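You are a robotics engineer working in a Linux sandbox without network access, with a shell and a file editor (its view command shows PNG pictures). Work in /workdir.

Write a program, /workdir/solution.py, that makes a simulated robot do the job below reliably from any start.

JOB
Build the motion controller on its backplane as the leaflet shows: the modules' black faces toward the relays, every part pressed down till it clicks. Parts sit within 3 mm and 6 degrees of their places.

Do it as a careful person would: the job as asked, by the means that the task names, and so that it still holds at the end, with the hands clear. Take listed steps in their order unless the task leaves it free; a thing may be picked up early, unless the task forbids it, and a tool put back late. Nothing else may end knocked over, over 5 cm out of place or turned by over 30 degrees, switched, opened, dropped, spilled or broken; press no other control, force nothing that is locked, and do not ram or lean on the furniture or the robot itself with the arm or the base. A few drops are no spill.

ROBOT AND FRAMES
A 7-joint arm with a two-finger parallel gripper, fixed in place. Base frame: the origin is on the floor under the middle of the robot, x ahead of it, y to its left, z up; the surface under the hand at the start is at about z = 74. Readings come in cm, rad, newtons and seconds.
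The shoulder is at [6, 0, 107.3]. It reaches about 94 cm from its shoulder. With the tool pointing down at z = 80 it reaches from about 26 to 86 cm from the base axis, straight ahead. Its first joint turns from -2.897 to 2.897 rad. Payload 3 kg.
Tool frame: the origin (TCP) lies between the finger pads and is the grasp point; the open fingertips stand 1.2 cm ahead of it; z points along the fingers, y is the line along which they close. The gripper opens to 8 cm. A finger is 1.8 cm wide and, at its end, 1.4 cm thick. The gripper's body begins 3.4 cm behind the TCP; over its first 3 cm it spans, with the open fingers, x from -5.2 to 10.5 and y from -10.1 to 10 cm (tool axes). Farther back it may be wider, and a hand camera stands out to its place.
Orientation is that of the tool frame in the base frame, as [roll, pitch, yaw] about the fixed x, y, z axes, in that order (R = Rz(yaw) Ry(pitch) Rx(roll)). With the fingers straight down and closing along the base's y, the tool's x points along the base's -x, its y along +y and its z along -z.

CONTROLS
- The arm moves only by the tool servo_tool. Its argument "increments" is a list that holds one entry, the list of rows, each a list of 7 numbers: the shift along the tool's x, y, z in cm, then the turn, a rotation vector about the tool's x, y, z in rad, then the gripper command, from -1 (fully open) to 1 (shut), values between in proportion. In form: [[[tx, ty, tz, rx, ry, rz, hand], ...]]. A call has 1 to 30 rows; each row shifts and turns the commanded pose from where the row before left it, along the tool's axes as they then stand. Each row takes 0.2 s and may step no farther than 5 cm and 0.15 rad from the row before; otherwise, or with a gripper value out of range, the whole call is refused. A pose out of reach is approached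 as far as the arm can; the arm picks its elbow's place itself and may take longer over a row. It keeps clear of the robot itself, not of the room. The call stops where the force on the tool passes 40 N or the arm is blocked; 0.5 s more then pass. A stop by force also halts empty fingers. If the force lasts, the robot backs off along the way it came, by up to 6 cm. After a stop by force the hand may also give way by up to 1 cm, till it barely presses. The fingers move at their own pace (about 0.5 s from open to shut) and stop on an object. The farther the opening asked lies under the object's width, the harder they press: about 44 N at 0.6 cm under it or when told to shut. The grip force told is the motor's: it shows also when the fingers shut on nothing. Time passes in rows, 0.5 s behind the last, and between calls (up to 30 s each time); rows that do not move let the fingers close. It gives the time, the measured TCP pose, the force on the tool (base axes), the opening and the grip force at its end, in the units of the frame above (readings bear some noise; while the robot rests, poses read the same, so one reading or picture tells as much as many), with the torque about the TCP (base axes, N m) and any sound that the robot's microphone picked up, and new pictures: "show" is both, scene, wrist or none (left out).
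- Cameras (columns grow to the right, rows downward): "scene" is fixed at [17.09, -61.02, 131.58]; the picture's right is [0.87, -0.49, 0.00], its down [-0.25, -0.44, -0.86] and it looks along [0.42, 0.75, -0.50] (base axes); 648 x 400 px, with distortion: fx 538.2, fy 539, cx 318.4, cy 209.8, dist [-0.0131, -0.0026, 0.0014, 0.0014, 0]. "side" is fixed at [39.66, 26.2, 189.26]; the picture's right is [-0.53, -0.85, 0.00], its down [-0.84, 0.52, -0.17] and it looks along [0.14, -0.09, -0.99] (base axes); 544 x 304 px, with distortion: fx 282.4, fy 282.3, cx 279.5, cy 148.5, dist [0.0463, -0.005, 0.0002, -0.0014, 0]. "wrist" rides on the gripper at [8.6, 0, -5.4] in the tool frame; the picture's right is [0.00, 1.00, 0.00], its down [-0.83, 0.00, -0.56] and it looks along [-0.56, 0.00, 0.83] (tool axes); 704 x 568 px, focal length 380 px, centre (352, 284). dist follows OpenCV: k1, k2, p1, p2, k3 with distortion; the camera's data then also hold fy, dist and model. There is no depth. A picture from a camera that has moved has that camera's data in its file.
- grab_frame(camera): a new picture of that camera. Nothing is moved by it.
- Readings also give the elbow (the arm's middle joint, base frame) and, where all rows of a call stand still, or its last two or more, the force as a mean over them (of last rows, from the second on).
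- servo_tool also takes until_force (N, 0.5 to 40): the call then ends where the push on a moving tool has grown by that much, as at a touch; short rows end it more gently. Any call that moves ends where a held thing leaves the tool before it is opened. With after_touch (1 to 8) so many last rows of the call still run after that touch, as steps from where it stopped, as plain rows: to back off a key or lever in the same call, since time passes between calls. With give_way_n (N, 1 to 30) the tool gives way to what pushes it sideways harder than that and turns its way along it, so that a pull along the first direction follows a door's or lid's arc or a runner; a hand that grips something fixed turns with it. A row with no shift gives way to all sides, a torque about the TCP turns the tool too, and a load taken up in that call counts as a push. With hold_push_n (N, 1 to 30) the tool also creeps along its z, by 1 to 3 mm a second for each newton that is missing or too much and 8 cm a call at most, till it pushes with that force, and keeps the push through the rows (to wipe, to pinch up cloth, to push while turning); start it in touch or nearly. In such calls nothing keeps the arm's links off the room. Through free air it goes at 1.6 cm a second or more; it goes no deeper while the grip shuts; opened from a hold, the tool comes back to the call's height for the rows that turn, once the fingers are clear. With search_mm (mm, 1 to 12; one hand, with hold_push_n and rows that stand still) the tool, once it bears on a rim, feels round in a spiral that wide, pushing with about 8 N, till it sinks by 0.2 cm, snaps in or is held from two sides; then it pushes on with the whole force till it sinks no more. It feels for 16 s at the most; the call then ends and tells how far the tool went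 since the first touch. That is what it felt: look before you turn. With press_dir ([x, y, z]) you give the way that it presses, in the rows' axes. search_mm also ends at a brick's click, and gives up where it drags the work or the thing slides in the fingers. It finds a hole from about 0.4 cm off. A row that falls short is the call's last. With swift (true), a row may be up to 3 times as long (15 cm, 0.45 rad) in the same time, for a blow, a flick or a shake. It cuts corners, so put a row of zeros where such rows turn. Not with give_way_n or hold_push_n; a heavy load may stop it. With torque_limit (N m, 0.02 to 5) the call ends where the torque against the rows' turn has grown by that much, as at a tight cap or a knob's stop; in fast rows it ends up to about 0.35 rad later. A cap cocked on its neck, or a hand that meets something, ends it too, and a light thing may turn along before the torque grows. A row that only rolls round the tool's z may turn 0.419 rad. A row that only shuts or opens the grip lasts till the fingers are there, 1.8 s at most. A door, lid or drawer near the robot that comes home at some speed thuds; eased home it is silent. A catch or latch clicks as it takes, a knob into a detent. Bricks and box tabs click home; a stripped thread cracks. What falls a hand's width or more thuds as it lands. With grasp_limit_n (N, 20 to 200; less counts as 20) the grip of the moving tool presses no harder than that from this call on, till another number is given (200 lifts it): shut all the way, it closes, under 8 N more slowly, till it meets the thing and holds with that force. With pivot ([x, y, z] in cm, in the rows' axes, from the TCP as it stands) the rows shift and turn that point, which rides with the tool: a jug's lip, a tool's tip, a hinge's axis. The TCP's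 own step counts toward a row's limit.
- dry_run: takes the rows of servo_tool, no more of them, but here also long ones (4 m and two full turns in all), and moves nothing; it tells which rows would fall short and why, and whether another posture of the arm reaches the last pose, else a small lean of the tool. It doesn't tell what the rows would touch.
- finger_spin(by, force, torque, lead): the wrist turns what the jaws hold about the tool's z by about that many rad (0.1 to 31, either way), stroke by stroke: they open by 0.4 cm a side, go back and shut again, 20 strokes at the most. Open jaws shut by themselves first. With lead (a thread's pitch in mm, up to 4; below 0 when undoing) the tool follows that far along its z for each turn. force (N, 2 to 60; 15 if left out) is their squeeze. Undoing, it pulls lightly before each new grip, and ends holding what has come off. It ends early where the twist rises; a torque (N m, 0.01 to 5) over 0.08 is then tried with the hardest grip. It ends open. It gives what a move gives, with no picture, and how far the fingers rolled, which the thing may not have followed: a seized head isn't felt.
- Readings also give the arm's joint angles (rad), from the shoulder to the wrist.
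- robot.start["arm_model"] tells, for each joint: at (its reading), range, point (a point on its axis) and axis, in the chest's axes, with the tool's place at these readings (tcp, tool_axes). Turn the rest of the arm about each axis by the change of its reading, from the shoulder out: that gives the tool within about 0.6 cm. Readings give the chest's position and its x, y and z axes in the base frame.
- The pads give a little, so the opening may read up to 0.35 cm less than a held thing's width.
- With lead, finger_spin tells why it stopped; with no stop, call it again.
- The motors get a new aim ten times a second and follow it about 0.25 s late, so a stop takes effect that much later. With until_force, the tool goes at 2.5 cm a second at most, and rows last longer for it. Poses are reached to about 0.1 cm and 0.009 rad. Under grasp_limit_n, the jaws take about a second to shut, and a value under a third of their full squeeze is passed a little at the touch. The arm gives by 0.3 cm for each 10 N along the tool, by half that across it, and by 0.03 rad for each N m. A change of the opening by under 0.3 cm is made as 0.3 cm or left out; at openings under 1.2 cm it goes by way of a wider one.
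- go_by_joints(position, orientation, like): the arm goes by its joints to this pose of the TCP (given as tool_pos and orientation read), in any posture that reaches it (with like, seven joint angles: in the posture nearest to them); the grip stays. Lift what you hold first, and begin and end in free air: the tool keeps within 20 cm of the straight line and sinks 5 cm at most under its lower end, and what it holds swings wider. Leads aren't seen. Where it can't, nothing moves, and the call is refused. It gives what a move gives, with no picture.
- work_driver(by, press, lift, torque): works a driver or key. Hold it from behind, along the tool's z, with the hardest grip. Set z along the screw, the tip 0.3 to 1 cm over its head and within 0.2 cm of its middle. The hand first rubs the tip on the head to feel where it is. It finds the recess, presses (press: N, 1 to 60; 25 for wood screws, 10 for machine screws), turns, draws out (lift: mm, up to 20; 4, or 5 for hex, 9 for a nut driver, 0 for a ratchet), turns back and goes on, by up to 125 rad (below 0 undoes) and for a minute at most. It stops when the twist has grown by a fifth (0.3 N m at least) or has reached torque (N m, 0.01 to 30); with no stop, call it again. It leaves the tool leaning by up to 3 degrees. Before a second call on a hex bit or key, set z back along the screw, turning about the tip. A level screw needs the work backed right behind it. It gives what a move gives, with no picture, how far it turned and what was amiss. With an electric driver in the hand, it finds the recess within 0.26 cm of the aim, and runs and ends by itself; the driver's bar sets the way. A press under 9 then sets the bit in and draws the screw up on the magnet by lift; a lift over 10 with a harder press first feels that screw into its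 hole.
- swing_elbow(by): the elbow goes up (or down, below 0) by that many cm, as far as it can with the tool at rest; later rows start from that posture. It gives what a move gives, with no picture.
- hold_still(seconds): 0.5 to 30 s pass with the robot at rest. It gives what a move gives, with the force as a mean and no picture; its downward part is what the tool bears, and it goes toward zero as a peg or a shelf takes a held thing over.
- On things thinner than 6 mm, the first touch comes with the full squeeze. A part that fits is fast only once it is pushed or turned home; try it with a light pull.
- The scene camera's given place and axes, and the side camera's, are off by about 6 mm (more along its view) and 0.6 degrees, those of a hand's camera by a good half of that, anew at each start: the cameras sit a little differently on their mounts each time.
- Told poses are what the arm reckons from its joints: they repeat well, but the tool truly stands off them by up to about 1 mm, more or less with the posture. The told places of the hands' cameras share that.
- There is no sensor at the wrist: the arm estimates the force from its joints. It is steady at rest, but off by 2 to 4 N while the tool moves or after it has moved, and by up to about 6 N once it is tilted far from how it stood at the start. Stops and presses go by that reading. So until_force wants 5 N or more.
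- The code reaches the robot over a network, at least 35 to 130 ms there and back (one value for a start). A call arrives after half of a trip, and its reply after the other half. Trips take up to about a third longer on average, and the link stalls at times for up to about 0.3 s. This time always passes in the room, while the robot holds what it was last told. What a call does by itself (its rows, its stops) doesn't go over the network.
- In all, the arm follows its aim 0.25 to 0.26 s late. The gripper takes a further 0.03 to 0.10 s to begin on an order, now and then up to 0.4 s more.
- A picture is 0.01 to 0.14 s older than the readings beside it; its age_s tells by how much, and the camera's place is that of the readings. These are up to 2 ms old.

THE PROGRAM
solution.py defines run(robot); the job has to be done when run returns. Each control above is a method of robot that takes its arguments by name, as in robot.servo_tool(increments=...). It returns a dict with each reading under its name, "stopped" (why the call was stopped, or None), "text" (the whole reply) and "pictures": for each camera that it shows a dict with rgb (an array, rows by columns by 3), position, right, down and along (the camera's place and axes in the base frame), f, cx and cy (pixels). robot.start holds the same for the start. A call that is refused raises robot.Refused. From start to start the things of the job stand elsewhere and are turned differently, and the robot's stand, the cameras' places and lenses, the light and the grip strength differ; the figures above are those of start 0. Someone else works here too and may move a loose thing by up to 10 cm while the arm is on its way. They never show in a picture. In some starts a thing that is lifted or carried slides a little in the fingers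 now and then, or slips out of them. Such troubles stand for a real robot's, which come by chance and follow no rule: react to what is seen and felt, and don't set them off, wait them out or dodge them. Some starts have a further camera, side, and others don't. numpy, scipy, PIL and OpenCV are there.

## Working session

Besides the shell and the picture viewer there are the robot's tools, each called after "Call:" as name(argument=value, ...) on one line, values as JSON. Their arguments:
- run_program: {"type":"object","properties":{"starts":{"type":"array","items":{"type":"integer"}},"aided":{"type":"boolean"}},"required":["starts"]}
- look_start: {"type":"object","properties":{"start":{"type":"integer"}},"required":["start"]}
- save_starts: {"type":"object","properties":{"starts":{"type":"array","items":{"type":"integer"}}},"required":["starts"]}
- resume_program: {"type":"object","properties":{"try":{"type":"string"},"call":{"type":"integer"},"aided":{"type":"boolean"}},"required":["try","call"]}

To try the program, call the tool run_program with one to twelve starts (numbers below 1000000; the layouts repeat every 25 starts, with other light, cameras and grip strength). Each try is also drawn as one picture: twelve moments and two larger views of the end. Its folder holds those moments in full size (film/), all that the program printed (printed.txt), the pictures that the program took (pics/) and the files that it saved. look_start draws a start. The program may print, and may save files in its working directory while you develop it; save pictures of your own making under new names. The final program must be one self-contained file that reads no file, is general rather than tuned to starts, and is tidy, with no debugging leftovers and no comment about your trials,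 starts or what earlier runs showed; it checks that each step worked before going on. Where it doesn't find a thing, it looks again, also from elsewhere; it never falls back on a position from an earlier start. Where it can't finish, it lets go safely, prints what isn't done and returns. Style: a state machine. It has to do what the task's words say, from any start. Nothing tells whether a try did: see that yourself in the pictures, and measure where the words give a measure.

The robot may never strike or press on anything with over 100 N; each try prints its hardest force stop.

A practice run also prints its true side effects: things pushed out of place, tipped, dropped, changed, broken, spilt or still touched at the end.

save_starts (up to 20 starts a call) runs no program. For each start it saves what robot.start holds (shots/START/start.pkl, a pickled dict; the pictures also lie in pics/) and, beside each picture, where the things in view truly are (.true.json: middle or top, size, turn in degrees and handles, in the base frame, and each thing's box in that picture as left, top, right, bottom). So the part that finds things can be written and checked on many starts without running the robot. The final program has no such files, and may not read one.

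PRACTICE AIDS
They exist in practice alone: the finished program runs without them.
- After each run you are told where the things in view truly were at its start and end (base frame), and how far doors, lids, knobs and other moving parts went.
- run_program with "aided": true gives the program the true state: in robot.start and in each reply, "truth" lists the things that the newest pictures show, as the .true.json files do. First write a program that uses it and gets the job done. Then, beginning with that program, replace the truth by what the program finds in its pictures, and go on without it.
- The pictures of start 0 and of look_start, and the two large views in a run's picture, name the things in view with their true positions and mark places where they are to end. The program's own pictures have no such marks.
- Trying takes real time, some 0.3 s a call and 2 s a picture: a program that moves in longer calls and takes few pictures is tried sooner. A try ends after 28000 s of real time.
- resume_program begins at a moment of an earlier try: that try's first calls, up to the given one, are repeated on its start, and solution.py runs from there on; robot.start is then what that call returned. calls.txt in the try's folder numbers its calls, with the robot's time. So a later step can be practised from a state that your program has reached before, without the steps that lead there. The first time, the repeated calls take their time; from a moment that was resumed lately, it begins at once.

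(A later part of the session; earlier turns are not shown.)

```bash
cd /workdir && cat src/d_plan.py
```

```text
# ---------------------------------------------------------------------------- what is where

class Part:
    """One part of the kit and what is known of it.

    stray:  it rests in some odd way, or close against something, and its pose was found in full.
    range:  from how far it was last measured.
    votes:  how much speaks for each of its half turns.
    missed: the tool poses from which it could not be taken.
    """

    def __init__(self, shape):
        self.shape, self.seated, self.stray = shape, False, False
        self.pose = self.last_place = None
        self.range, self.votes = math.inf, np.zeros(4)
        self.missed = []

    @property
    def middle(self):
        return moved(self.pose, self.shape.middle)

    @property
    def hull(self):
        return self.shape.hull.at(self.pose)

    @property
    def up(self):
        """The axis of its own that points up."""
        axis = np.abs(self.pose[2, :3]).argmax()
        return np.eye(3)[axis] * np.sign(self.pose[2, axis])

    def lose(self):
        self.last_place, self.pose, self.stray = self.middle, None, False
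        self.range, self.votes = math.inf, np.zeros(4)

    def fitted(self, view, frame, around=Boxes()):
        """The pose slid over the table onto the edges in a view, and the share of them that was found."""
        middle = moved(frame, self.shape.middle)
        scale = view.focal[0] / np.linalg.norm(middle - view.eye)
        return fit_pose(self.shape.edges, self.shape.boxes.grown(-0.02), [view], frame, shifted(middle),
                        [0.3, 0.3, 0, 0, 0, 0.15], [2 + scale * cm for cm in (0.25, 0.15, 0.06, 0.02)], around)

    def refine(self, view, frame, around):
        """Takes the pose from a view: by its edges, and by its marks which way round it is."""
        shape, middle = self.shape, moved(frame, self.shape.middle)
        self.range = float(np.linalg.norm(middle - view.eye))
        turns = half_turns(shape, self.fitted(view, frame, around)[0])
        if self.pose is not None:
            angles = [apart(turn, self.pose)[1] for turn in turns]
            self.votes = 0.6 * self.votes[np.arange(4) ^ np.argmin(angles)] * (min(angles) < 0.5)
        agreements = Window(view, shape, middle, view.cover(around)).compare(turns)[0]
        self.votes += (agreements - agreements.max()) * 30 / self.range
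        self.votes += [mark_contrast(view, shape, turn, around) for turn in turns]
        best = (self.votes + [0.02, 0, 0, 0]).argmax()
        self.pose, self.votes = self.fitted(view, turns[best], around)[0], self.votes[np.arange(4) ^ best]


class Bench:
    """The table with the backplane, the leaflet and the parts."""

    CELL = 2.0

    def __init__(self, floor):
        self.plate, self.leaflet = shifted(Z * floor), None
        self.steps = leaflet_steps()
        self.parts = [Part(shape) for shape, _ in self.steps]
        self.built, self.held = 0, None
        self.cells = patch(np.arange(*TABLE_SPAN[:2], self.CELL), np.arange(*TABLE_SPAN[2:], self.CELL), 0)
        self.bare = np.zeros(len(self.cells), bool)

    @property
    def floor(self):
        return self.plate[2, 3]

    @property
    def loose(self):
        return [p for p in self.parts if not p.seated and p is not self.held and p.pose is not None]

    @property
    def missing(self):
        return [p for p in self.parts if p.pose is None]

    def seat(self, step):
        return self.plate @ self.steps[step][1]

    def assembly(self, built=None):
        """The backplane with so many parts on it."""
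        return sum((self.steps[step][0].hull.at(self.seat(step))
                    for step in range(self.built if built is None else built)), PLATE_BOXES.at(self.plate))

    def fixtures(self, built=None):
        if self.leaflet is None:
            return Boxes.spanning(block(400, 400, self.floor, self.floor + LEAFLET_HEIGHT * math.cos(LEAFLET_LEAN)))
        return self.assembly(built) + LEAFLET_BOXES.at(self.leaflet).grown(0.8)

    def obstacles(self, but=None, built=None):
        return sum((p.hull for p in self.loose if p is not but), self.fixtures(built))

    def scenery(self, but=None):
        """All that is known, in detail: boxes, each set with its look.  Grey tops count as light."""
        looks = [(boxes.at(self.plate), look) for boxes, look in [(TABLE_SLAB, TABLE), *PLATE_LOOKS]]
        looks += [(boxes.at(part.pose), WHITE if look == GREY else look)
                  for part in self.parts if part.seated and part is not but for boxes, look in part.shape.looks]
        looks += [(part.hull.grown(0.15), UNSEEN) for part in self.loose if part is not but]
        return looks + [(LEAFLET_BOXES.at(self.leaflet).grown(0.3), UNSEEN)]

    def solids(self, but=None):
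        return sum((boxes for boxes, _ in self.scenery(but)), Boxes())

    def doubts(self, part, views):
        """Whether the views show that a part is not where it is thought to be."""
        solids = self.solids(part)
        frame, share = fit_freely(part.shape, part.pose, views, solids)
        off = np.linalg.norm(moved(frame, part.shape.middle) - part.middle)
        return colour_share(views, part.shape, part.pose, solids) < 0.45 or (share > 0.6 and off > 0.6)

    def grid(self, cell):
        """Points over the backplane and the table round it: [x, y, z, 3]."""
        axes = np.arange(-36, 36, cell), np.arange(-26, 30, cell), np.arange(0.5, 13, cell)
        return moved(self.plate, np.stack(np.meshgrid(*axes, indexing="ij"), -1))

    def spots(self):
        """Places that lie well inside the table's top."""
        rows = len(np.arange(*TABLE_SPAN[:2], self.CELL))
        top = (self.bare | (self.assembly(0).distances(moved(self.plate, self.cells)).min(0) < 3)).reshape(rows, -1)
        top = cv2.morphologyEx(np.pad(top, 8).astype(np.uint8), cv2.MORPH_CLOSE, np.ones((7, 7)))
        return moved(self.plate, self.cells[cv2.erode(top, np.ones((9, 9)))[8:-8, 8:-8].ravel() > 0])

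    def observe(self, view):
        """Brings the loose parts up to date with a view; returns those that it shows."""
        cells = moved(self.plate, self.cells)
        self.bare |= (view.labels_at(view.project(cells)) == TABLE) & (np.linalg.norm(cells - view.eye, axis=1) < 65)
        fixed = self.assembly() + LEAFLET_BOXES.at(self.leaflet).grown(0.2)
        masked = view.cover(sum((p.hull for p in self.loose if p.stray), fixed).grown(0.15))
        shapes = list(dict.fromkeys(p.shape for p in self.parts if not p.seated))
        sightings, shown = find_parts(view, shapes, self.plate, masked), []
        for part in self.loose:
            distance = np.linalg.norm(part.middle - view.eye)
            if part.stray or distance > 60 or not view.inside(view.project(part.middle)):
                continue
            frame, agreement, sight = climb(Window(view, part.shape, part.middle, masked), part.pose, (0.08,))
            here = min(sightings, key=lambda s: np.linalg.norm(s.middle - part.middle), default=None)
            if here and np.linalg.norm(here.middle - part.middle) < max(part.shape.size) / 2:
                closer = distance < 1.15 * part.range
                if here.agreement > agreement + (0.05 if closer else 0.3):
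                    if here.shape is not part.shape:
                        part.lose()
                        continue
                    frame, agreement, part.range = here.pose, here.agreement, math.inf
                sightings.remove(here)
            if sight > 0.5 and agreement < 0.1:
                part.lose()
            elif sight > 0.5 and (agreement > 0.5 or (distance < 25 and part.fitted(view, frame)[1] > 0.7)):
                shown.append(part)
                if distance < 20 or (distance < 1.15 * part.range and sight > 0.8):
                    part.refine(view, frame, self.in_front(view, part, frame))
        for sighting in sorted(sightings, key=lambda s: -s.agreement):
            part = self.owner(sighting, shown)
            if part:
                part.votes = np.zeros(4)
                part.refine(view, sighting.pose, self.in_front(view, part, sighting.pose))
                shown.append(part)
        return shown

    def in_front(self, view, part, frame):
        """The things that may hide some of a part."""
        around = self.obstacles(part)
        middle = moved(frame, part.shape.middle)
        nearer = around.distances(view.eye[None])[:, 0] < np.linalg.norm(middle - view.eye)
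        nearer &= around.distances(middle[None])[:, 0] > 0.3
        return around[nearer]

    def owner(self, sighting, shown):
        """The part that a new sighting belongs to: a missing one, or one that has been moved."""
        missing = [p for p in self.missing if p.shape is sighting.shape]
        if missing:
            return missing[0]
        others = [p for p in self.loose if p.shape is sighting.shape and p not in shown and not p.stray
                  and sighting.agreement > 0.7 and np.linalg.norm(p.middle - sighting.middle) < 14]
        return min(others, key=lambda p: np.linalg.norm(p.middle - sighting.middle), default=None)


# ---------------------------------------------------------------------------- ways to hold a part

PAD = patch(np.linspace(-0.8, 0.8, 7), 0, np.linspace(-0.6, 1.1, 7))
HOVER = 5.0


class Hold:
    """A grip on a part: the tool's pose in the part's frame.

    up:   the part's axis that points up when it is set down again.
    ease: how much less the hand leans then, which keeps it off the table.
    skew: the turn by which the jaws are off square as they close; they set the part square.
    seat: the part's pose on the backplane, if the grip is for putting it in.
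    """

    def __init__(self, tool, width, merit, up, ease=0.0, skew=np.zeros(3), seat=None):
        self.tool, self.width, self.merit, self.up = tool, width, merit, up
        self.ease, self.skew, self.seat = ease, skew, seat
        self.put = tool @ turned(Y, ease)

    def on(self, part):
        """Where the tool goes to take the part."""
        return skewed(part, self.skew) @ self.tool


def skewed(part, skew):
    return part.pose @ pose(spin(skew), part.shape.body_middle) @ shifted(-part.shape.body_middle)


def raised(frames, by):
    return shifted(Z * by) @ frames


def backed_off(tools, by):
    """Tool poses drawn back upward in the plane of the pads."""
    away = Z - tools[..., 2:3, 1] * tools[..., :3, 1]
    tools = tools.copy()
    tools[..., :3, 3] += by * away / np.linalg.norm(away, axis=-1, keepdims=True)
    return tools


def pad_share(shape, tools):
    """For each tool pose in the part's frame, how much of a pad lies on the part's body."""
    points = PAD @ tools[:, :3, :3].transpose(0, 2, 1) + tools[:, None, :3, 3]
    middle, size = shape.gripped(tools[0, :3, 1])
    return (np.abs(points - middle) < size / 2).all(2).mean(1)


def firm_holds(shape, tools):
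    """Of tool poses in the part's frame, those that grip it well, with their merits."""
    depth = ((shape.corners.reshape(-1, 3) - tools[:, None, :3, 3]) * tools[:, None, :3, 2]).sum(2).min(1)
    share = pad_share(shape, tools)
    lever = np.linalg.norm(tools[:, :3, :3] @ PAD.mean(0) + tools[:, :3, 3] - shape.gripped(tools[0, :3, 1])[0], axis=1)
    good = (depth > -2.9) & (share > 0.15)
    return tools[good], (np.sqrt(share) - 0.06 * lever)[good]


def clear_of_table(tools, width):
    return np.minimum(lowest(finger_boxes(width), tools) - 0.22, lowest(HAND_BODY, tools) - 0.4)


def hold_options(shape, up, across, tilt):
    """Tool poses in the part's frame on a grid over the body, with their merits."""
    rest = shape.resting(up, 0.0, (0, 0), 0.0)
    middle, size = shape.gripped(across)
    closing, body = rest[:3, :3] @ across, moved(rest, middle)
    rot = downward(math.atan2(-closing[0], closing[1]), tilt)
    along = np.cross(closing, Z)
    length, height = np.abs(np.array([along, Z]) @ rest[:3, :3]) @ size / 2 + 1
    grid = patch(np.arange(-length, length, 0.1 + length / 20), 0, np.arange(-height, height, 0.07))
    tools = np.tile(pose(rot), (len(grid), 1, 1))
    tools[:, :3, 3] = body + grid[:, :1] * along + grid[:, 2:] * Z
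    width = np.abs(across) @ size
    tools = inverse(rest) @ tools[clear_of_table(tools, width) > 0]
    return *firm_holds(shape, tools), width


def closing_axes(shape, up):
    return [sign * axis for axis in (X, Y, Z) for sign in (1, -1)
            if not axis @ up and (axis[2] == 0 or len(shape.boxes) == 1 or shape.size[0] < 2)]


@functools.cache
def turning_holds(shape, up):
    """Grips that turn a part by a quarter turn toward upright."""
    up, holds = np.array(up), []
    for across, tilt in itertools.product(closing_axes(shape, up), np.arange(43, 56, 2) * DEG):
        new_up = np.cross(across, up)
        if new_up[2] <= up[2] or (up[2] == 0 and new_up[2] == 0):
            continue
        tools, merits, width = hold_options(shape, up, across, tilt)
        rest = shape.resting(new_up, 0.0, (0, 0), 0.0)
        options = []
        for ease in np.array([0, 2, 4]) * DEG:
            clear = clear_of_table(rest @ tools @ turned(Y, ease), width)
            score = np.where(clear > 0, merits - 1.5 * ease + 0.3 * np.minimum(clear, 0.5), -1)
            if len(score) and score.max() > 0:
                options.append(Hold(tools[score.argmax()], width, score.max(), new_up, ease))
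        holds += sorted(options, key=lambda hold: -hold.merit)[:1]
    return holds


@functools.cache
def shifting_holds(shape, up):
    """Grips that move a part as it lies: by its middle, or by an end or askew where it is far off."""
    up, holds = np.array(up), []
    for across, tilt in itertools.product(closing_axes(shape, up), np.array([-30, -15, 0, 15, 30, 40, 50]) * DEG):
        tools, merits, width = hold_options(shape, up, across, tilt)
        if not len(tools):
            continue
        forward = tools[:, :3, 3] @ np.cross(across, up) * np.sign(tilt)
        firm = merits > 0.6 * merits.max()
        for index in {merits.argmax(), np.where(firm, forward, -np.inf).argmax()}:
            merit = merits[index] - 0.25 * abs(tilt) - 0.2 * abs(across[2])
            holds += [Hold(tools[index], width, merit - 1.5 * abs(skew), up, skew=skew * up)
                      for skew in np.array([0, -12, 12, -24, 24]) * DEG]
    return holds


def stray_holds(part, solids):
    """Grips that reach a part between the things round it, however it has come to rest."""
    shape, sky, holds = part.shape, part.pose[2, :3], []
    solids = solids[solids.distances(part.middle[None])[:, 0] < 18]
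    spread = np.linspace(-1, 1, 7)
    for across, tilt in itertools.product([*np.eye(3), *-np.eye(3)], np.arange(-45, 46, 15) * DEG):
        slope, level = math.asin(np.clip(across @ sky, -1, 1)), np.cross(sky, across)
        middle, size = shape.gripped(across)
        width = np.abs(across) @ size
        if abs(slope) > 55 * DEG:
            continue
        level /= np.linalg.norm(level)
        ahead = spin(across * tilt) @ np.cross(level, across)
        grid = patch(*[0 if closing else spread for closing in across])
        tools = np.tile(pose(np.column_stack([np.cross(across, ahead), across, ahead])), (len(grid), 1, 1))
        tools[:, :3, 3] = middle + grid * (size / 2 + 0.15) - PAD[:, 2].mean() * ahead
        tools, merits = firm_holds(shape, tools)
        up = max([*np.eye(3), *-np.eye(3)], key=lambda axis: -axis @ ahead)
        merits += np.minimum(clear_of_table(shape.resting(up, 0.0, (0, 0), 0.0) @ tools, width) + 0.3, 0)
        levelling = {round(float(np.clip(share * slope, -0.5, 0.5)), 1) for share in (0, 0.5, 1)}
        for roll, yaw in itertools.product(levelling, np.array([0, -15, 15]) * DEG):
            skew = roll * level + yaw * sky
            needed = np.abs(spin(skew) @ across) @ shape.size
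            if len(tools) and needed < FULLY_OPEN - 0.7:
                frames, hand = skewed(part, skew) @ tools, hand_boxes(needed + 1.0)
                gap = np.min([gaps(hand, backed_off(frames, by), solids, 0.5) for by in (0, 1.5, 3, HOVER)], 0)
                score = np.where(gap > 0.1, merits + 0.6 * gap - 1.2 * np.linalg.norm(skew) - 0.2 * abs(tilt), -9)
                if score.max() > -1:
                    holds.append(Hold(tools[score.argmax()], width, score.max(), up, skew=skew))
    return holds


def seating_holds(shape):
    """Grips from above on an upright part."""
    holds, width = [], shape.body_size[shape.across]
    for yaw, tilt, below in itertools.product((0, math.pi), np.array([0, -10, 10]) * DEG, np.arange(-0.3, 1.6, 0.15)):
        rot = downward(yaw + (1 - shape.across) * math.pi / 2, tilt)
        tool = pose(rot, Z * (shape.size[2] - below) - rot[:, 2] * [0.5, 0.5, 0])
        holds.append(Hold(tool, width, np.sqrt(pad_share(shape, tool[None])[0]) - 1.2 * abs(tilt) + 0.02 * below, Z))
    return holds


def in_place(frame, seat):
    distance, angle = apart(frame, seat)
    return distance < 0.45 and angle < 7 * DEG


class Move:
    """One grip on a part, and the pose to which it takes it."""

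    def __init__(self, part, hold, opening):
        self.part, self.hold, self.opening, self.target = part, hold, opening, hold.seat

    @property
    def grip_pose(self):
        return self.hold.on(self.part)


# ---------------------------------------------------------------------------- planning

class Planner:
    """Chooses grips, free spots, viewpoints and the ways between them."""

    MARGIN, LOAD_MARGIN, SAG = 1.5, 1.0, 1.0

    def __init__(self, arm, kinematics, bench):
        self.arm, self.kinematics, self.bench = arm, kinematics, bench

    def room(self, tools, obstacles, lifts=(0.0, HOVER), bend=WRIST_BEND):
        """How far the joints stay from their stops at these poses and above them (< 0: no way)."""
        room = np.full(len(tools), np.inf)
        for lift in lifts:
            joints, here = self.kinematics.solve(raised(tools, lift), bend)
            clear = self.kinematics.link_gaps(joints, obstacles, self.bench.floor) > 0.7
            room = np.minimum(room, np.where(clear, here, -1.0))
        return room

    def ranked(self, part, holds, obstacles, least=0.3, bend=WRIST_BEND):
        """The holds that can be had on a part where it is, as moves, the best first."""
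        tools = np.array([hold.on(part) for hold in holds]).reshape(-1, 4, 4)
        room, moves = self.room(tools, obstacles, bend=bend) if holds else [], []
        for hold, tool, spare in zip(holds, tools, room):
            misses = sum(distance < 2 and angle < 0.3 for distance, angle in (apart(tool, m) for m in part.missed))
            if spare < 0.08 or misses > 1:
                continue
            needed = np.abs(tool[:3, 1] @ part.pose[:3, :3]) @ part.shape.size
            for play in (2.4, 1.6, 1.0):
                opening = min(needed + play, FULLY_OPEN)
                gap = gaps(hand_boxes(opening), tool[None], obstacles, 1.5)[0]
                if opening > needed + 0.7 and gap > (0.8 if play > 1 else least):
                    merit = hold.merit + 0.15 * gap + 0.05 * play + 0.6 * min(spare, 0.4) - 0.4 * misses
                    moves.append((merit, Move(part, hold, opening)))
                    break
        return [move for _, move in sorted(moves, key=lambda item: -item[0])]

    def seat_holds(self, step):
        """The grips with which the part of a step can be put in, each with the seat's pose."""
        bench, shape = self.bench, self.bench.steps[step][0]
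        obstacles, found = bench.fixtures(step), []
        for turn in (0,) if shape.keyed else (0, math.pi):
            seat, holds = bench.seat(step) @ turned(Z, turn), seating_holds(shape)
            tools = seat @ np.array([hold.tool for hold in holds])
            gap = gaps(hand_boxes(holds[0].width + RELEASE_PLAY), tools, obstacles, 0.7)
            room = self.room(tools, obstacles)
            found += [Hold(hold.tool, hold.width, hold.merit + 0.8 * clear + 0.6 * min(spare, 0.4), Z, seat=seat)
                      for hold, clear, spare in zip(holds, gap, room) if clear > 0.25 and spare > 0.08]
        return sorted(found, key=lambda hold: -hold.merit)

    def onward_holds(self, shape, up, step):
        return self.seat_holds(step)[:12] if up[2] > 0.5 else turning_holds(shape, tuple(up))

    def spot(self, move, step, built=None):
        """A free resting pose for the move's part from which the work on it can go on."""
        bench, part, hold = self.bench, move.part, move.hold
        shape, obstacles = part.shape, bench.obstacles(part, built)
        places = bench.spots()
        places = places[obstacles.distances(places).min(0) > np.linalg.norm(shape.size) / 2 + 3]
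        radii = np.linalg.norm((places - self.kinematics.shoulder)[:, :2], axis=1)
        cost = np.linalg.norm(places - part.middle, axis=1) + 3 * np.maximum(np.abs(radii - 54) - 10, 0)
        cost += 40 * bench.assembly(0).grown(2).hide(places, part.middle * [1, 1, 0] + Z * bench.floor)
        rests = np.array([shape.resting(hold.up, yaw, (0, 0), bench.floor) for yaw in np.arange(0, 360, 20) * DEG])
        onward = sorted(self.onward_holds(shape, hold.up, step), key=lambda h: -h.merit)
        onward = list({tuple(np.round(h.tool[:3, 1])): h for h in onward[::-1]}.values())
        for batch in np.array_split(np.argsort(cost), max(len(cost) // 20, 1)):
            frames = np.repeat(rests[None], len(batch), 0)
            frames[..., :2, 3] += places[batch, None, :2]
            frames, merit = frames.reshape(-1, 4, 4), -np.repeat(cost[batch], len(rests)) / 60
            for choices in ([hold.put], [h.tool for h in onward]):
                best = np.full(len(frames), -np.inf)
                for tool in choices:
                    gap = gaps(hand_boxes(min(hold.width + 2.4, FULLY_OPEN)), frames @ tool, obstacles, 2.5)
                    free = np.nonzero((gap > 1.3) & (merit > -np.inf))[0]
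                    if len(free):
                        room = self.room(frames[free] @ tool, obstacles)
                        best[free] = np.maximum(best[free], np.where(room > 0.2, np.minimum(room, 0.7) + 0.1 * gap[free], -np.inf))
                merit = merit + best
            merit -= [0.1 * apart(frame @ hold.put, move.grip_pose)[1] for frame in frames]
            if len(merit) and merit.max() > -np.inf:
                return frames[merit.argmax()]
        return None

    def with_spot(self, moves, step, built=None):
        for move in moves[:4]:
            move.target = self.spot(move, step, built)
            if move.target is not None:
                return move
        return None

    def step_of(self, part):
        """The last step at which this part may be wanted."""
        return max(step for step, (shape, _) in enumerate(self.bench.steps) if shape is part.shape)

    def advance(self, part, step):
        """The move that seats a part, or turns it toward upright."""
        moves = self.ranked(part, self.onward_holds(part.shape, part.up, step), self.bench.obstacles(part))
        if moves and part.up[2] > 0.5:
            return moves[0]
        return self.with_spot(moves, step)

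    def shift(self, part):
        """The move that takes a part, as it lies, to where it stays within easy reach."""
        moves = self.ranked(part, shifting_holds(part.shape, tuple(part.up)), self.bench.obstacles(part))
        step = self.step_of(part)
        return self.with_spot(moves, step, step)

    def retrieve(self, part):
        """The move that presses a stray part home if it stands in its seat, or else puts it on the table."""
        bench, step = self.bench, self.step_of(part)
        if part.shape is bench.steps[bench.built][0]:
            holds = [hold for hold in self.seat_holds(bench.built) if in_place(part.pose, hold.seat)]
            if holds:
                part.pose = raised(holds[0].seat, max(part.pose[2, 3] - holds[0].seat[2, 3], 0))
                return next(iter(self.ranked(part, holds, bench.obstacles(part), 0.1)), None)
        solids = bench.solids(part).grown(0.08)
        holds = stray_holds(part, solids)
        moves = self.ranked(part, holds, solids, 0.1)
        if not moves or moves[0].hold.merit < 0.4:
            moves = self.ranked(part, holds, solids, 0.1, ANY_BEND)
        return self.with_spot(moves, step, step)

    def unblock(self, part):
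        """The move that takes a neighbour out of the way."""
        moves = self.ranked(part, shifting_holds(part.shape, tuple(part.up)), self.bench.fixtures())
        for move in moves[:12]:
            for other in self.bench.loose:
                if other is not part and not other.stray and gaps(hand_boxes(move.opening), move.grip_pose[None], other.hull)[0] < 0.8:
                    shift = self.shift(other)
                    if shift:
                        return shift
        return None

    def endangered(self, part):
        """Whether the next part to be seated would bar every good grip on this one."""
        fixtures = self.bench.fixtures(min(self.bench.built + 1, self.step_of(part)))
        if self.bench.assembly(0).distances(part.middle[None]).min() > 14:
            return False
        holds = [hold for hold in shifting_holds(part.shape, tuple(part.up)) if not hold.skew.any()]
        return not self.ranked(part, holds, fixtures.grown(0.3))

    def next_move(self):
        bench = self.bench
        shape = bench.steps[bench.built][0]
        resting = [p for p in bench.loose if not p.stray]
        wanted = sorted((p for p in resting if p.shape is shape), key=lambda p: (-p.up[2], p.range))
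        plans = [lambda p=p: self.retrieve(p) for p in bench.loose if p.stray]
        plans += [lambda p=p: self.endangered(p) and self.shift(p) for p in resting if p.shape is not shape]
        plans += [lambda p=p: self.advance(p, bench.built) for p in wanted]
        plans += [lambda p=p: self.shift(p) for p in wanted]
        plans += [lambda p=p: self.unblock(p) for p in wanted]
        return next(filter(None, (plan() for plan in plans)), None)

    def viewpoints(self, target, mount, yaw, tilt, distance):
        """Tool poses from which the hand camera sees the target, the nearest to the wish first."""
        tools, costs = [], []
        for turn, lean, farther in itertools.product(np.arange(-150, 181, 30) * DEG, np.array([0, 15, -15, 30]) * DEG,
                                                     (0, 5, -5, 10, 16)):
            rot = downward(yaw + turn, tilt + lean)
            tools.append(pose(rot, target - rot @ moved(mount, (distance + farther) * np.array([0, -0.12, 1]))))
            costs.append(abs(turn) + 2 * abs(lean) + abs(farther) / 12)
        tools, obstacles = np.array(tools), self.bench.obstacles()
        hand = hand_boxes(FULLY_OPEN)
        good = ((gaps(hand, tools, obstacles) > 2.5) & (lowest(hand, tools) > self.bench.floor + 8.5)
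                & (self.room(tools, obstacles, [0.0]) > 0.15))
        return tools[good][np.argsort(np.array(costs)[good])]

    def route(self, goal, opening, load):
        """Poses that lead the hand, and what it holds, to above the goal clear of everything."""
        kinematics, bench = self.kinematics, self.bench
        obstacles = bench.obstacles()
        opening = max(self.arm.width, opening)
        hand = hand_boxes(opening) + Boxes.spanning(block(1.8, opening, 0, FINGER_TIP))
        floor = bench.floor + (7.0 if bench.missing else 0.0)

        def clearance(frames):
            carried = [(hand, frames, 0.0)] + [(load, raised(frames, -sag), self.MARGIN - self.LOAD_MARGIN)
                                               for sag in (0.0, self.SAG) if len(load)]
            return np.min([np.minimum(gaps(boxes, at, obstacles), lowest(boxes, at) - floor) + bonus
                           for boxes, at, bonus in carried], axis=0)

        def freed(frame):
            column = np.array([raised(frame, lift) for lift in np.arange(0, 18, 0.5)])
            return column[np.minimum(clearance(column), self.MARGIN + 0.3).argmax()]

        ends = np.array([freed(self.arm.pose), freed(goal)])
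        needed = min(self.MARGIN, clearance(ends).min() - 0.1)
        joints = kinematics.solve(ends)[0]
        bend = WRIST_BEND if joints[:, 5].min() > WRIST_BEND + 0.03 else ANY_BEND
        a, b = kinematics.to_polar(ends[0], self.arm.joints[6]), kinematics.to_polar(ends[1], joints[1, 6])
        options = [[a, b]]
        for lift, radius in sorted(itertools.product((0, 2, 4, 7, 11, 16, 22, 30), (99, 62, 50, 40)),
                                   key=lambda o: o[0] + (o[1] < 99) * (75 - o[1]) / 2):
            high = [np.array([*end[:2], max(a[2], b[2]) + lift, *end[3:]]) for end in (a, b)]
            drawn_in = [np.array([min(end[0], radius), *end[1:]]) for end in high]
            options.append([a, high[0], *drawn_in, high[1], b])
        for corners in options:
            way = [ends[0]] * 2
            for start, end in zip(corners, corners[1:]):
                count = math.ceil(np.linalg.norm((end - start) * [1, max(start[0], end[0]), 1, 22, 22, 22]) / 3)
                way += [kinematics.from_polar(start + (end - start) * i / count) for i in range(1, count + 1)]
                way += way[-1:] * (count > 0)
            frames = np.array(way)
            if clearance(frames).min() >= needed and self.room(frames, obstacles, [0.0], bend).min() > 0.02:
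                return way
        return None
```

```bash
cd /workdir && cat src/e_machine.py; cat src/dev.py; cat rl.py st.sh sm.sh t_stray.py
```

```text
# ---------------------------------------------------------------------------- the state machine

TABLE_HEIGHT = 74.0
PARTS_PER_PICTURE = 3
# Views of the backplane from all sides: the point looked at, the heading on the plate, the tilt, the distance.
STATIONS = [((0, 0, 3), 90, 0, 28), ((-3, 1, 4), 15, -5, 27), ((0, 2, 4), -90, 22, 26), ((3, 1, 4), 165, -5, 27)]
TABLE_PLACES = [(0, 14), (-22, 16), (-45, 18), (-42, -8), (-20, -20), (-18, 0), (18, 0), (20, -20), (42, -8),
                (45, 18), (22, 16)]


class State(enum.Enum):
    FIND_PLATE = enum.auto()
    SURVEY = enum.auto()
    INSPECT = enum.auto()
    CHOOSE = enum.auto()
    APPROACH = enum.auto()
    GRASP = enum.auto()
    SET_DOWN = enum.auto()
    ALIGN = enum.auto()
    PRESS = enum.auto()
    VERIFY = enum.auto()
    RECOVER = enum.auto()
    SEARCH_NEAR = enum.auto()
    SEARCH_PLATE = enum.auto()
    SEARCH_TABLE = enum.auto()
    GIVE_UP = enum.auto()
    DONE = enum.auto()


class Builder:
    """Each state is the method of its name; it does one step and returns the next state."""

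    MOST_MOVES, MOST_SEARCHES = 24, 3

    def __init__(self, robot):
        self.robot, self.arm = robot, Arm(robot)
        self.bench, self.kinematics = Bench(TABLE_HEIGHT), Kinematics(robot.start)
        self.planner = Planner(self.arm, self.kinematics, self.bench)
        self.mount = inverse(self.arm.pose) @ told_camera(robot.start["pictures"]["wrist"])
        self.tint = None
        self.views, self.references = [], []
        self.move, self.felt_again = None, False
        self.moves = self.searches = 0
        self.trouble = ""

    def run(self):
        state = State.FIND_PLATE
        while state is not State.DONE:
            state = self.step(state)

    def step(self, state):
        try:
            return getattr(self, state.name.lower())()
        except self.robot.Refused as refusal:
            return State.DONE if state is State.GIVE_UP else self.fail(f"the robot refused a call ({refusal})")

    def fail(self, trouble):
        self.trouble = trouble
        return State.GIVE_UP

    # ------------------------------------------------------------------ moving

    def holding(self):
        return abs(self.arm.width - self.move.hold.width) < 0.35

    def carry(self, goal):
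        """Takes the held part round everything to the goal, or to as little above it as is clear."""
        if abs(self.arm.joints[4]) > 2.2:
            self.unwind()
        way = self.planner.route(goal, 0.0, self.move.part.shape.hull.at(inverse(self.move.hold.tool)))
        return way is not None and self.arm.follow(way, 3.2) and self.holding()

    def travel(self, goal, opening=FULLY_OPEN):
        """Takes the empty hand round everything to the goal, feeling its way down for the last part."""
        arm = self.arm
        if abs(arm.joints[2]) > 1.5 or abs(arm.joints[4]) > 2.2:
            self.unwind()
        way = self.planner.route(goal, opening, Boxes())
        if way is None or (apart(arm.pose, way[0])[0] > 0.3 and not arm.follow(way[:1], 3.2)):
            return False
        arm.want_opening(opening)
        arrived = arm.follow(way, 3.2)
        if self.kinematics.elbow_drift(arm.joints, arm.pose) > 8:
            arm.change_posture(self.robot.swing_elbow, by=40)
        return arrived and (apart(arm.pose, goal)[0] < 0.5 or arm.creep(goal, 9))

    def unwind(self):
        """Turns a flipped wrist or shoulder back, higher than the leaflet stands."""
        start, height = self.robot.start, self.bench.floor + 35
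        self.rise(max(height - self.arm.pose[2, 3], 0.0))
        self.arm.change_posture(self.robot.go_by_joints, position=[*start["tool_pos"][:2], float(height)],
                                orientation=start["orientation"], like=start["joint angles"])

    def rise(self, by):
        return self.arm.follow([raised(self.arm.pose, by)], 1.5)

    def let_go(self, where, play):
        part, self.bench.held = self.bench.held, None
        part.pose, part.range, part.stray, part.missed = where, math.inf, False, []
        self.arm.open_to(min(self.move.hold.width + play, FULLY_OPEN))

    # ------------------------------------------------------------------ looking

    def view_of(self, picture):
        tool = self.arm.pose
        return View(picture, tool @ self.mount, self.tint, tool, finger_boxes(self.arm.width).grown(0.25).at(tool))

    def picture(self):
        return self.view_of(self.robot.grab_frame(camera="wrist")["pictures"]["wrist"])

    def bearing(self, point):
        way = point - self.kinematics.shoulder
        return math.atan2(way[1], way[0])

    def look_at(self, target, turn, tilt, distance):
        """A list of one view of the target, from about the wished side; empty if none can be had."""
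        for tool in self.planner.viewpoints(target, self.mount, self.bearing(target) + turn, tilt, distance)[:3]:
            if self.travel(tool):
                return [self.picture()]
        return []

    def scan(self, target, turn, tilt, distance):
        """Looks at a place and brings the parts on the table up to date."""
        views = self.look_at(target, turn, tilt, distance)
        for view in views:
            self.bench.observe(view)
        return views

    def scan_plate(self):
        views, plate = [], self.bench.plate
        for point, heading, tilt, distance in STATIONS:
            target = moved(plate, point)
            turn = math.atan2(plate[1, 0], plate[0, 0]) + heading * DEG - self.bearing(target)
            views += self.scan(target, turn, tilt * DEG, distance)
        return views

    def clues(self, views, part):
        scenery = self.bench.scenery(part)
        return [Clues(view, scenery, self.references) for view in views]

    def locate(self, part, place, clues, least):
        """Looks at a place from three sides; if the part is there, in whatever pose, it is noted as stray."""
        views = [view for turn in (-1.6, 0.4, 2.4)
                 for view in self.look_at(place, turn + 0.7 * self.searches, 0.0, 14 + max(part.shape.size))]
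        frame, support, share = search_pose(clues + self.clues(views, part), part.shape, place, self.bench.solids(part))
        found = support > least and share > 0.55
        if found:
            part.pose, part.stray = frame, True
        return found

    def find_strays(self, least):
        """Looks closer wherever the views of this search show something that may be a missing part."""
        for part in self.bench.missing:
            clues = self.clues(self.views, part)
            for votes, place in likely_places(clues, part.shape, self.bench.grid(0.6), 0.6)[:2]:
                if votes > 5 * least and self.locate(part, place, clues, least):
                    break

    # ------------------------------------------------------------------ states: getting to know the bench

    def find_plate(self):
        """Finds the backplane in the first pictures, else by looking round, and the leaflet behind it."""
        bench, shoulder = self.bench, self.kinematics.shoulder
        views = [self.view_of(picture) if name == "wrist" else View(picture, told_camera(picture))
                 for name, picture in self.robot.start["pictures"].items()]
        for bearing in np.array([0, 45, -45, 90, -90, 135, -135]) * DEG:
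            guess = plate_guesses(views, bench.floor, shoulder + 15 * X, 80, 1.0)[0][1]
            for view in self.look_at(moved(guess, 4 * Y), 0.0, 0.0, 45):
                views.append(view)
                _, guess = max((plate_guesses([view], floor, guess[:3, 3], 9, 0.4)[0]
                                for floor in bench.floor + np.arange(-4, 5, 2)), key=lambda g: g[0])
                plate, share = fit_plate(view, guess)
                if share > 0.75:
                    bench.plate, self.views, self.tint = plate, [view], view.tint
                    bench.leaflet = find_leaflet(views, plate)[0]
                    return State.SURVEY
            views += self.look_at(np.array([*(shoulder + 55 * spin(Z * bearing) @ X)[:2], bench.floor]), 0.0, 0.0, 50)
        return self.fail("the backplane was not found")

    def survey(self):
        """Looks the table over, and calibrates the hand camera on the backplane."""
        bench = self.bench
        shots = [(x, y, 0, 0, 37) for x, y in ((-32, 12), (-30, -14), (0, -17), (30, -14), (32, 12))]
        shots += [(6, 0, -90, 0, 21), (0, 0, -170, 45, 21), (0, 0, 0, -10, 21), (-6, 0, 90, 0, 21), (0, 4, 0, 50, 22)]
        for x, y, turn, tilt, distance in shots:
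            self.views += self.look_at(moved(bench.plate, [x, y, 0]), turn * DEG, tilt * DEG, distance)
        for offset in 0.6 * np.array([0 * X, X, -X, Y, -Y]):
            plate, mount, share = calibrate(self.views, shifted(self.views[0].tool[:3, :3] @ offset) @ bench.plate,
                                            shifted(offset) @ self.mount)
            if share > 0.85:
                break
        else:
            return self.fail("the backplane could not be measured")
        bench.plate, self.mount = plate, mount
        for view in self.views:
            view.frame = view.tool @ self.mount
        bench.leaflet = find_leaflet(self.views, bench.plate)[0]
        for view in self.views:
            bench.observe(view)
        return State.INSPECT

    def inspect(self):
        """Before and after each picture of the leaflet: looks the backplane over, and keeps the views."""
        bench, views = self.bench, self.scan_plate()
        if bench.built == len(bench.steps):
            amiss = [part.shape.name for part in bench.parts if bench.doubts(part, views)]
            print("Not seen in its seat: " + ", ".join(amiss) if amiss else "All parts are in their seats.")
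            return State.DONE
        self.references = [] if bench.missing else [Clues(view, bench.scenery()) for view in views]
        return State.CHOOSE

    # ------------------------------------------------------------------ states: moving a part

    def choose(self):
        """Plans the next grip."""
        bench = self.bench
        if bench.missing:
            return State.SEARCH_NEAR
        shape = bench.steps[bench.built][0]
        self.moves, self.searches = self.moves + 1, 0
        if self.moves > self.MOST_MOVES:
            return self.fail(f"the {shape.name} did not go in")
        self.move = self.planner.next_move()
        if self.move is None:
            self.moves += 3
            for part in [p for p in bench.loose if p.shape is shape or p.stray]:
                if not self.locate(part, part.middle, [], 0.1):
                    part.lose()
            return State.CHOOSE
        return State.APPROACH

    def approach(self):
        """Brings the open hand over the part, and makes sure that the plan still fits."""
        move, part = self.move, self.move.part
        if not self.travel(backed_off(move.grip_pose, HOVER), move.opening):
            part.missed.append(move.grip_pose)
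            return State.RECOVER
        if part.stray:
            return State.GRASP
        before = part.pose
        if part not in self.bench.observe(self.picture()):
            if part.pose is not None:
                part.lose()
            return State.CHOOSE
        distance, angle = apart(before, part.pose)
        if distance > 1.5 or angle > 0.3 or not self.planner.ranked(part, [move.hold], self.bench.obstacles(part)):
            return State.CHOOSE
        return State.GRASP

    def grasp(self):
        """Goes down, shuts the fingers and checks their width."""
        arm, move = self.arm, self.move
        goal = move.grip_pose
        arm.follow([backed_off(goal, HOVER)], 0.7)
        if arm.creep(goal, 9) or apart(arm.pose, goal)[0] < 0.3:
            arm.settle_at(goal)
            arm.shut()
            if self.holding():
                self.bench.held, arm.clicks = move.part, 0
                if move.hold.seat is None:
                    return State.SET_DOWN
                return State.PRESS if in_place(move.part.pose, move.target) else State.ALIGN
            arm.open_to(move.opening)
        move.part.missed.append(goal)
        return State.RECOVER

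    def set_down(self):
        """Carries the part to its free spot and lets go once it touches the table."""
        arm, move = self.arm, self.move
        goal = move.target @ move.hold.put
        if not self.carry(goal):
            return State.RECOVER
        spare = lowest(hand_boxes(arm.width), goal) - self.bench.floor
        for force in (5, 8):
            if arm.creep(raised(goal, -np.clip(spare, 0.2, 1.0)), force, 0.3) or arm.pose[2, 3] < goal[2, 3] + 0.3:
                break
        if not self.holding():
            return State.RECOVER
        self.let_go(move.target, 2.4)
        return State.CHOOSE

    def align(self):
        """Carries the part to just above its seat."""
        goal = self.move.target @ self.move.hold.tool
        if not self.carry(goal):
            return State.RECOVER
        above = raised(goal, self.move.part.shape.plug + 0.6)
        if self.arm.creep(above, 7):
            self.arm.settle_at(above)
        return State.PRESS if self.holding() else State.RECOVER

    def press(self):
        """Feels the part into its seat and presses till it clicks; without a click it has to stand a light pull."""
        arm, goal = self.arm, self.move.target @ self.move.hold.tool
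        arm.creep(raised(goal, -0.1), 7, 0.2)
        for feel in ({"search_mm": 3}, {}, {"search_mm": 5}, {}):
            if not arm.clicks and self.holding() and (feel or arm.pose[2, 3] < goal[2, 3] + 0.35):
                arm.press_down(30, **feel)
        if not arm.clicks and not (self.holding() and self.withstands_pull()):
            return State.RECOVER
        self.let_go(self.move.target, RELEASE_PLAY)
        return State.VERIFY

    def withstands_pull(self):
        start = self.arm.pose
        self.arm.follow([raised(start, 0.05)])
        self.arm.creep(raised(start, 1.0), 7, 0.1)
        fast = self.holding() and self.arm.pose[2, 3] < start[2, 3] + 0.6
        if fast:
            self.arm.press_down(25)
        return fast

    def verify(self):
        """Looks whether the part sits in its seat; in doubt it is taken and pressed once more."""
        bench, part = self.bench, self.move.part
        self.rise(HOVER)
        view, solids = self.picture(), bench.solids(part)
        if part.shape.keyed:
            turns = [part.pose, part.pose @ turned(Z, math.pi)]
            right, wrong = (mark_contrast(view, part.shape, turn, solids.grown(-0.1)) for turn in turns)
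            if wrong > right + 0.1:
                part.pose, part.stray = turns[1], True
                return State.CHOOSE
        if not self.felt_again and bench.doubts(part, [view]):
            part.stray = self.felt_again = True
            return State.CHOOSE
        part.seated, self.felt_again, self.moves = True, False, 0
        bench.built += 1
        bench.observe(view)
        return State.INSPECT if bench.built % PARTS_PER_PICTURE == 0 or not bench.loose + bench.missing else State.CHOOSE

    def recover(self):
        """After a stop, a miss or a slip: gets clear, and finds out where the part is now."""
        bench, move, part = self.bench, self.move, self.move.part
        if bench.held and not self.holding():
            self.let_go(self.arm.pose @ inverse(move.hold.tool), 2.4)
            part.lose()
        self.arm.follow([backed_off(self.arm.pose, 3.0)], 1.5)
        if bench.held:
            part.pose = self.arm.pose @ inverse(move.hold.tool)
            self.moves += 1
            self.move = Move(part, Hold(move.hold.tool, move.hold.width, 0.0, move.hold.up, move.hold.ease), move.opening)
            self.move.target = self.planner.spot(self.move, self.planner.step_of(part))
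            if self.move.target is None or self.moves > self.MOST_MOVES:
                return self.fail(f"found no place for the {part.shape.name}")
            return State.SET_DOWN
        if part.stray:
            part.lose()
        elif part.pose is not None:
            part.range = math.inf
            self.scan(part.middle, 0.8 * self.moves, 10 * DEG, 22)
            if part.pose is not None and len(part.missed) > 1:
                self.locate(part, part.middle, [], 0.25)
        return State.CHOOSE

    # ------------------------------------------------------------------ states: finding a part again

    def search_near(self):
        """Looks for the missing parts where they were last."""
        self.views = []
        for turn, part in itertools.product((0, 1.4), self.bench.missing):
            if part.pose is None and part.last_place is not None:
                place = np.array([*part.last_place[:2], self.bench.floor + 1])
                self.views += self.scan(place, turn + 0.7 * self.searches, 12 * DEG, 32)
        return State.SEARCH_PLATE if self.bench.missing else State.CHOOSE

    def search_plate(self):
        """Looks for them on the backplane and against other things."""
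        self.views += self.scan_plate()
        self.find_strays(0.2)
        return State.SEARCH_TABLE if self.bench.missing else State.CHOOSE

    def search_table(self):
        """Looks for them all over the table."""
        bench = self.bench
        for x, y in TABLE_PLACES:
            if bench.missing:
                self.views += self.scan(moved(bench.plate, [x, y, 0]), 0.5 - 1.7 * self.searches, 12 * DEG,
                                        34 - 4 * self.searches)
        self.find_strays(0.1 / (1 + self.searches))
        self.searches += 1
        if bench.missing and self.searches == self.MOST_SEARCHES:
            return self.fail("not found: " + ", ".join(p.shape.name for p in bench.missing))
        return State.CHOOSE

    def give_up(self):
        """Puts down what is held, draws the hand back and tells what is left."""
        bench, arm = self.bench, self.arm
        print(f"Not done, since {self.trouble}. Still to be put in:",
              ", ".join(shape.name for shape, _ in bench.steps[bench.built:]))
        if bench.held:
            places = bench.spots()
            places = places[bench.obstacles().distances(places).min(0) > 8]
            for place in sorted(places, key=lambda p: np.linalg.norm(p - arm.pose[:3, 3]))[:1]:
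                self.carry(pose(arm.pose[:3, :3], place + 10 * Z))
            arm.creep(raised(arm.pose, bench.floor - arm.pose[2, 3]), 6)
            self.let_go(arm.pose @ inverse(self.move.hold.tool), 2.4)
        self.rise(8.0)
        return State.DONE


def run(robot):
    Builder(robot).run()
import pickle, time as _time, traceback
np.set_printoptions(precision=2, suppress=True, linewidth=200)
LOG = []
STOP_AT = globals().get('STOP_AT', 99)
INJECT = globals().get('INJECT', 0)
_step, _picture, _send = Builder.step, Builder.picture, Arm.send
CUR = {'calls': 0, 'inj': {}}
def P(*a): print(*a, flush=True)
def step(self, state):
    CUR['state'] = state.name; CUR['b'] = self
    if self.bench.built >= STOP_AT and state is State.CHOOSE and not self.bench.missing: return State.DONE
    t = _time.process_time()
    if state is State.APPROACH:
        m = self.move; g = m.grip_pose
        P('  MOVE', m.part.shape.name, 'SEAT' if m.hold.seat is not None else 'STRAY' if m.part.stray else 'turn' if (m.hold.up != m.part.up).any() else 'shift', m.part.middle, m.part.up, 'tilt %.0f roll %.0f skew %.0f open %.1f merit %.2f' % (np.degrees(np.arcsin(g[2, 0])), np.degrees(np.arcsin(g[2, 1])), np.degrees(np.linalg.norm(m.hold.skew)), m.opening, m.hold.merit), '->', m.target[:3, 3])
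    if state is State.ALIGN and INJECT:
        k = self.bench.built; rng = CUR.setdefault('rng', np.random.default_rng(int(abs(self.bench.plate[:3, 3].sum()) * 1e4)))
        if k not in CUR['inj']:
            CUR['inj'][k] = 1
            if rng.random() < INJECT:
                goal = self.move.target @ self.move.hold.tool; h = self.move.part.shape.plug + rng.uniform(1, 5)
                goal = shifted([*rng.normal(0, 1.3, 2), h]) @ goal @ pose(spin(rng.normal(0, .1, 3)))
                if self.carry(goal):
                    self.arm.open_to(min(self.move.hold.width + 2.4, 8)); P('  INJECT', self.move.part.shape.name, 'h %.1f' % h)
                return State.RECOVER
    out = _step(self, state)
    P('[%d] t=%.0f c=%d %s -> %s (%.1fs)' % (self.bench.built, self.arm.reading['time'], CUR['calls'], state.name, out.name, _time.process_time() - t))
    if state is State.SURVEY:
        P('plate', self.bench.plate[:3, 3], 'mount', self.mount[:3, 3], 'leaflet', (inverse(self.bench.plate) @ self.bench.leaflet)[:2, 3], 'missing', [p.shape.name for p in self.bench.missing])
    return out
def picture(self):
    b = self.bench
    snap = pickle.dumps(([(p.pose, p.range, p.votes, p.seated, p.stray) for p in b.parts], b.plate, b.leaflet, b.built, b.bare))
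    v = _picture(self)
    LOG.append(dict(state=CUR['state'], tool=v.tool, width=self.arm.width, mount=self.mount, tint=v.tint, snap=snap, call=CUR['calls'], joints=self.arm.joints,
                    held=None, focus=b.parts.index(self.move.part) if self.move else None, close=CUR.get('close'),
                    target=self.move.target if self.move else None, truth=CUR.get('truth')))
    P('    pic', len(LOG) - 1, CUR['state'])
    return v
def send(self, rows, **o):
    ok = _send(self, rows, **o); r = self.reading
    if r['stopped'] or r.get('heard') or o:
        P('    c%d' % CUR['calls'], {k: v for k, v in o.items() if k != 'press_dir'}, r['tool_pos'], 'F', r['wrist_force'], 'w', r['width'], r.get('heard', ''), r.get('the tool went since the first touch', ''), (r['stopped'] or '')[:110])
    for l in r['text'].split('\n'):
        if 'out of reach' in l: P('    SHORT', l[:170], self.joints)
    return ok
def logged(name):
    f = getattr(Builder, name)
    def g(self, goal, *a):
        ok = f(self, goal, *a)
        if not ok: P('    FLY failed', name, self.arm.pose[:3, 3], goal[:3, 3], self.arm.joints, 'w', self.arm.width)
        return ok
    setattr(Builder, name, g)
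logged('carry'); logged('travel')
_unwind, _locate, _search_pose, _places, _share, _freely, _doubts, _pull = Builder.unwind, Builder.locate, search_pose, likely_places, colour_share, fit_freely, Bench.doubts, Builder.withstands_pull
def unwind(self):
    a = self.arm.joints; _unwind(self); P('    UNWIND', a, self.arm.joints)
def locate(self, *a):
    CUR['close'] = 1; out = _locate(self, *a); CUR['close'] = None; return out
def search_pose(clues, shape, place, solids):
    out = _search_pose(clues, shape, place, solids); b = CUR['b'].bench
    if out[0] is not None:
        m = moved(out[0], shape.middle); tr = [t for l in LOG[-3:] for t in l['truth'] or [] if np.allclose(t['size'], shape.size, atol=.11)]
        tr = min(tr, key=lambda t: np.linalg.norm(t['centre'] - m), default=None)
        P('    LOCATE', shape.name, 'support %.2f share %.2f' % out[1:], moved(inverse(b.plate), m), 'sky', out[0][2, :3], tr and 'err %.2f tilt %s/%.0f' % (np.linalg.norm(tr['centre'] - m), tr.get('tilt'), np.degrees(np.arccos(out[0][2, 2]))))
    return out
def likely_places(clues, shape, grid, cell):
    out = _places(clues, shape, grid, cell)
    P('    PLACES', shape.name, [(round(float(v), 1), moved(inverse(CUR['b'].bench.plate), p).round(1).tolist()) for v, p in out[:3]]); return out
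def doubts(self, part, views):
    shape, seat = part.shape, part.pose
    out = _doubts(self, part, views); s = self.solids(part)
    f, e = fit_freely(shape, seat, views, s)
    P('    SEATCHECK', 'DOUBT' if out else 'ok', shape.name, len(views), 'colour %.2f edges %.2f off %.2f' % (colour_share(views, shape, seat, s), e, np.linalg.norm(moved(f, shape.middle) - moved(seat, shape.middle))),
      'marks %.2f %.2f' % tuple(mark_contrast(views[0], shape, t, s.grown(-.1)) for t in (seat, seat @ turned(Z, math.pi))) if shape.keyed else '')
    return out
def withstands_pull(self):
    out = _pull(self); P('    PULL', out); return out
Builder.step, Builder.picture, Arm.send, Builder.unwind, Builder.locate, Bench.doubts, Builder.withstands_pull = step, picture, send, unwind, locate, doubts, withstands_pull
class Spy:
    def __init__(self, r): self.r = r; self.start = r.start; self.Refused = r.Refused
    def __getattr__(self, n):
        f = getattr(self.r, n)
        def g(**k):
            CUR['calls'] += 1; out = f(**k)
            if n == 'grab_frame': CUR['truth'] = out.get('truth')
            return out
        return g
_run = run
def run(robot):
    import sys
    t = _time.time()
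    try: _run(Spy(robot))
    except Exception: traceback.print_exc(file=sys.stdout)
    pickle.dump(LOG, open('log.pkl', 'wb'))
    b = CUR['b']
    print('.' * 3000 + '\nRESULT built', b.bench.built, b.trouble, 'sim %.0f real %.0f' % (b.arm.reading['time'], _time.time() - t))
"""replay helpers for dev logs"""
from t_find import *
from vw import load
import glob
np.set_printoptions(precision=2,suppress=True,linewidth=170)
def getlog(run):
    run=glob.glob(f'/workdir/runs/{run}*')[0]
    L=pickle.load(open(run+'/log.pkl','rb')); fs=sorted(glob.glob(run+'/pics/*_wrist.png'),key=lambda f:int(f.split('/')[-1].split('_')[0]))[-len(L):]
    for l,f in zip(L,fs): l['file']=f
    return L
def view(l,mount=None):
    T=l['tool']; return View(load(l['file']),T@(l['mount'] if mount is None else mount),l['tint'],T,finger_boxes(l['width']).grown(.25).at(T))
def bench(l):
    b=Bench(74); ps,b.plate,b.leaflet,b.built,b.bare=pickle.loads(l['snap'])
    for p,(a,r,v,s,*st) in zip(b.parts,ps): p.pose,p.range,p.votes,p.seated,p.stray=a,r,v,s,bool(st and st[0])
    if l['held'] is not None: b.held=b.parts[l['held']]; b.held.pose=l['tool']@inverse(l['grip'])
    return b
#!/bin/bash
# stray events: st.sh run [maxlines]
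for d in runs/$1*; do echo "== $d $(tail -1 $d/printed.txt)"; grep "INJECT\|LOCATE\|PLACES\|STRAY\|DOUBT\|PULL\|UNWIND\|SHORT\|Error\|GRASP -> RECOVER\|APPROACH -> RECOVER\|PRESS -> RECOVER\|left the tool\|passed 40\|Not " $d/printed.txt | sed "s/  */ /g; s/terminal block/term/; s/; the commanded.*//; s/stopped in row//" | cut -c1-${W:-170} | sed -n "${3:-1},${2:-30}p"; done
#!/bin/bash
# summary of anomalies: sm.sh run
for d in runs/$1*; do echo "== $d $(tail -1 $d/printed.txt) moves $(grep -c MOVE $d/printed.txt)"; grep "SLIP\|FLY failed\|-> RECOVER\|-> SEARCH\|Error\|left the tool\|Not done\|passed 40\|None$" $d/printed.txt | sed "s/  */ /g; s/; the commanded.*//" | cut -c1-${W:-190} | head -${2:-8}; done
from rl import *
import time
def trial(L,idx,b,shape,ims,true=None):
    t=time.time(); V=[view(L[i],L[idx[-1]]['mount']) for i in idx]; sc=b.scenery(); CL=[Clues(v,sc) for v in V]; t1=time.time()
    pl=likely_places(CL,shape,b.grid(.6),.6); t2=time.time()
    print(shape.name,'clues %.1f vote %.1f'%(t1-t,t2-t1),[(round(v,1),moved(inverse(b.plate),p).round(1).tolist()) for v,p in pl[:3]])
    res=[]
    for v,p in pl[:2]:
        t=time.time(); f,s=search_pose(CL,shape,p,b.solids())
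        if f is None: continue
        err=''
        if true is not None: err='err %.2f cm %.0f deg'%(np.linalg.norm(moved(f,shape.middle)-moved(true,shape.middle)),np.degrees(min(apart(h,true)[1] for h in half_turns(shape,f))))
        print('    ',np.round(s,2),moved(inverse(b.plate)@f,shape.middle),f[2,:3],err,'%.1fs'%(time.time()-t)); res.append(f)
    if res:
        m=moved(res[0],shape.middle)
        for v in sorted([v for v in V if v.inside(v.project(m),60)],key=lambda v:np.linalg.norm(v.eye-m))[:3]:
            c=v.project(m).astype(int); ims.append(draw(v,[(shape.boxes.at(res[0]),(0,255,255))])[c[1]-60:c[1]+60,c[0]-60:c[0]+60])
if __name__=='__main__':
    ims=[]
    for run in ('012_start35','010_start25'):
        L=getlog(run); S=[i for i,l in enumerate(L) if l['state']=='SEARCH'][-24:]
        b=bench(L[S[-1]]); P=b.plate[:3,3]
        idx=[i for i in S if view(L[i]).inside(view(L[i]).project(P),30)]; print(run,idx,b.built)
        trial(L,idx,b,FUSE,ims)
        if run.endswith('35'):
            for k in (8,7,11):
                b=bench(L[S[-1]]); true=b.seat(k); shape=b.steps[k][0]; b.steps=b.steps[:k]+b.steps[k+1:]; b.built-=1
                trial(L,idx,b,shape,ims,true)
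    mont(ims,k=1.6,cols=6)
```

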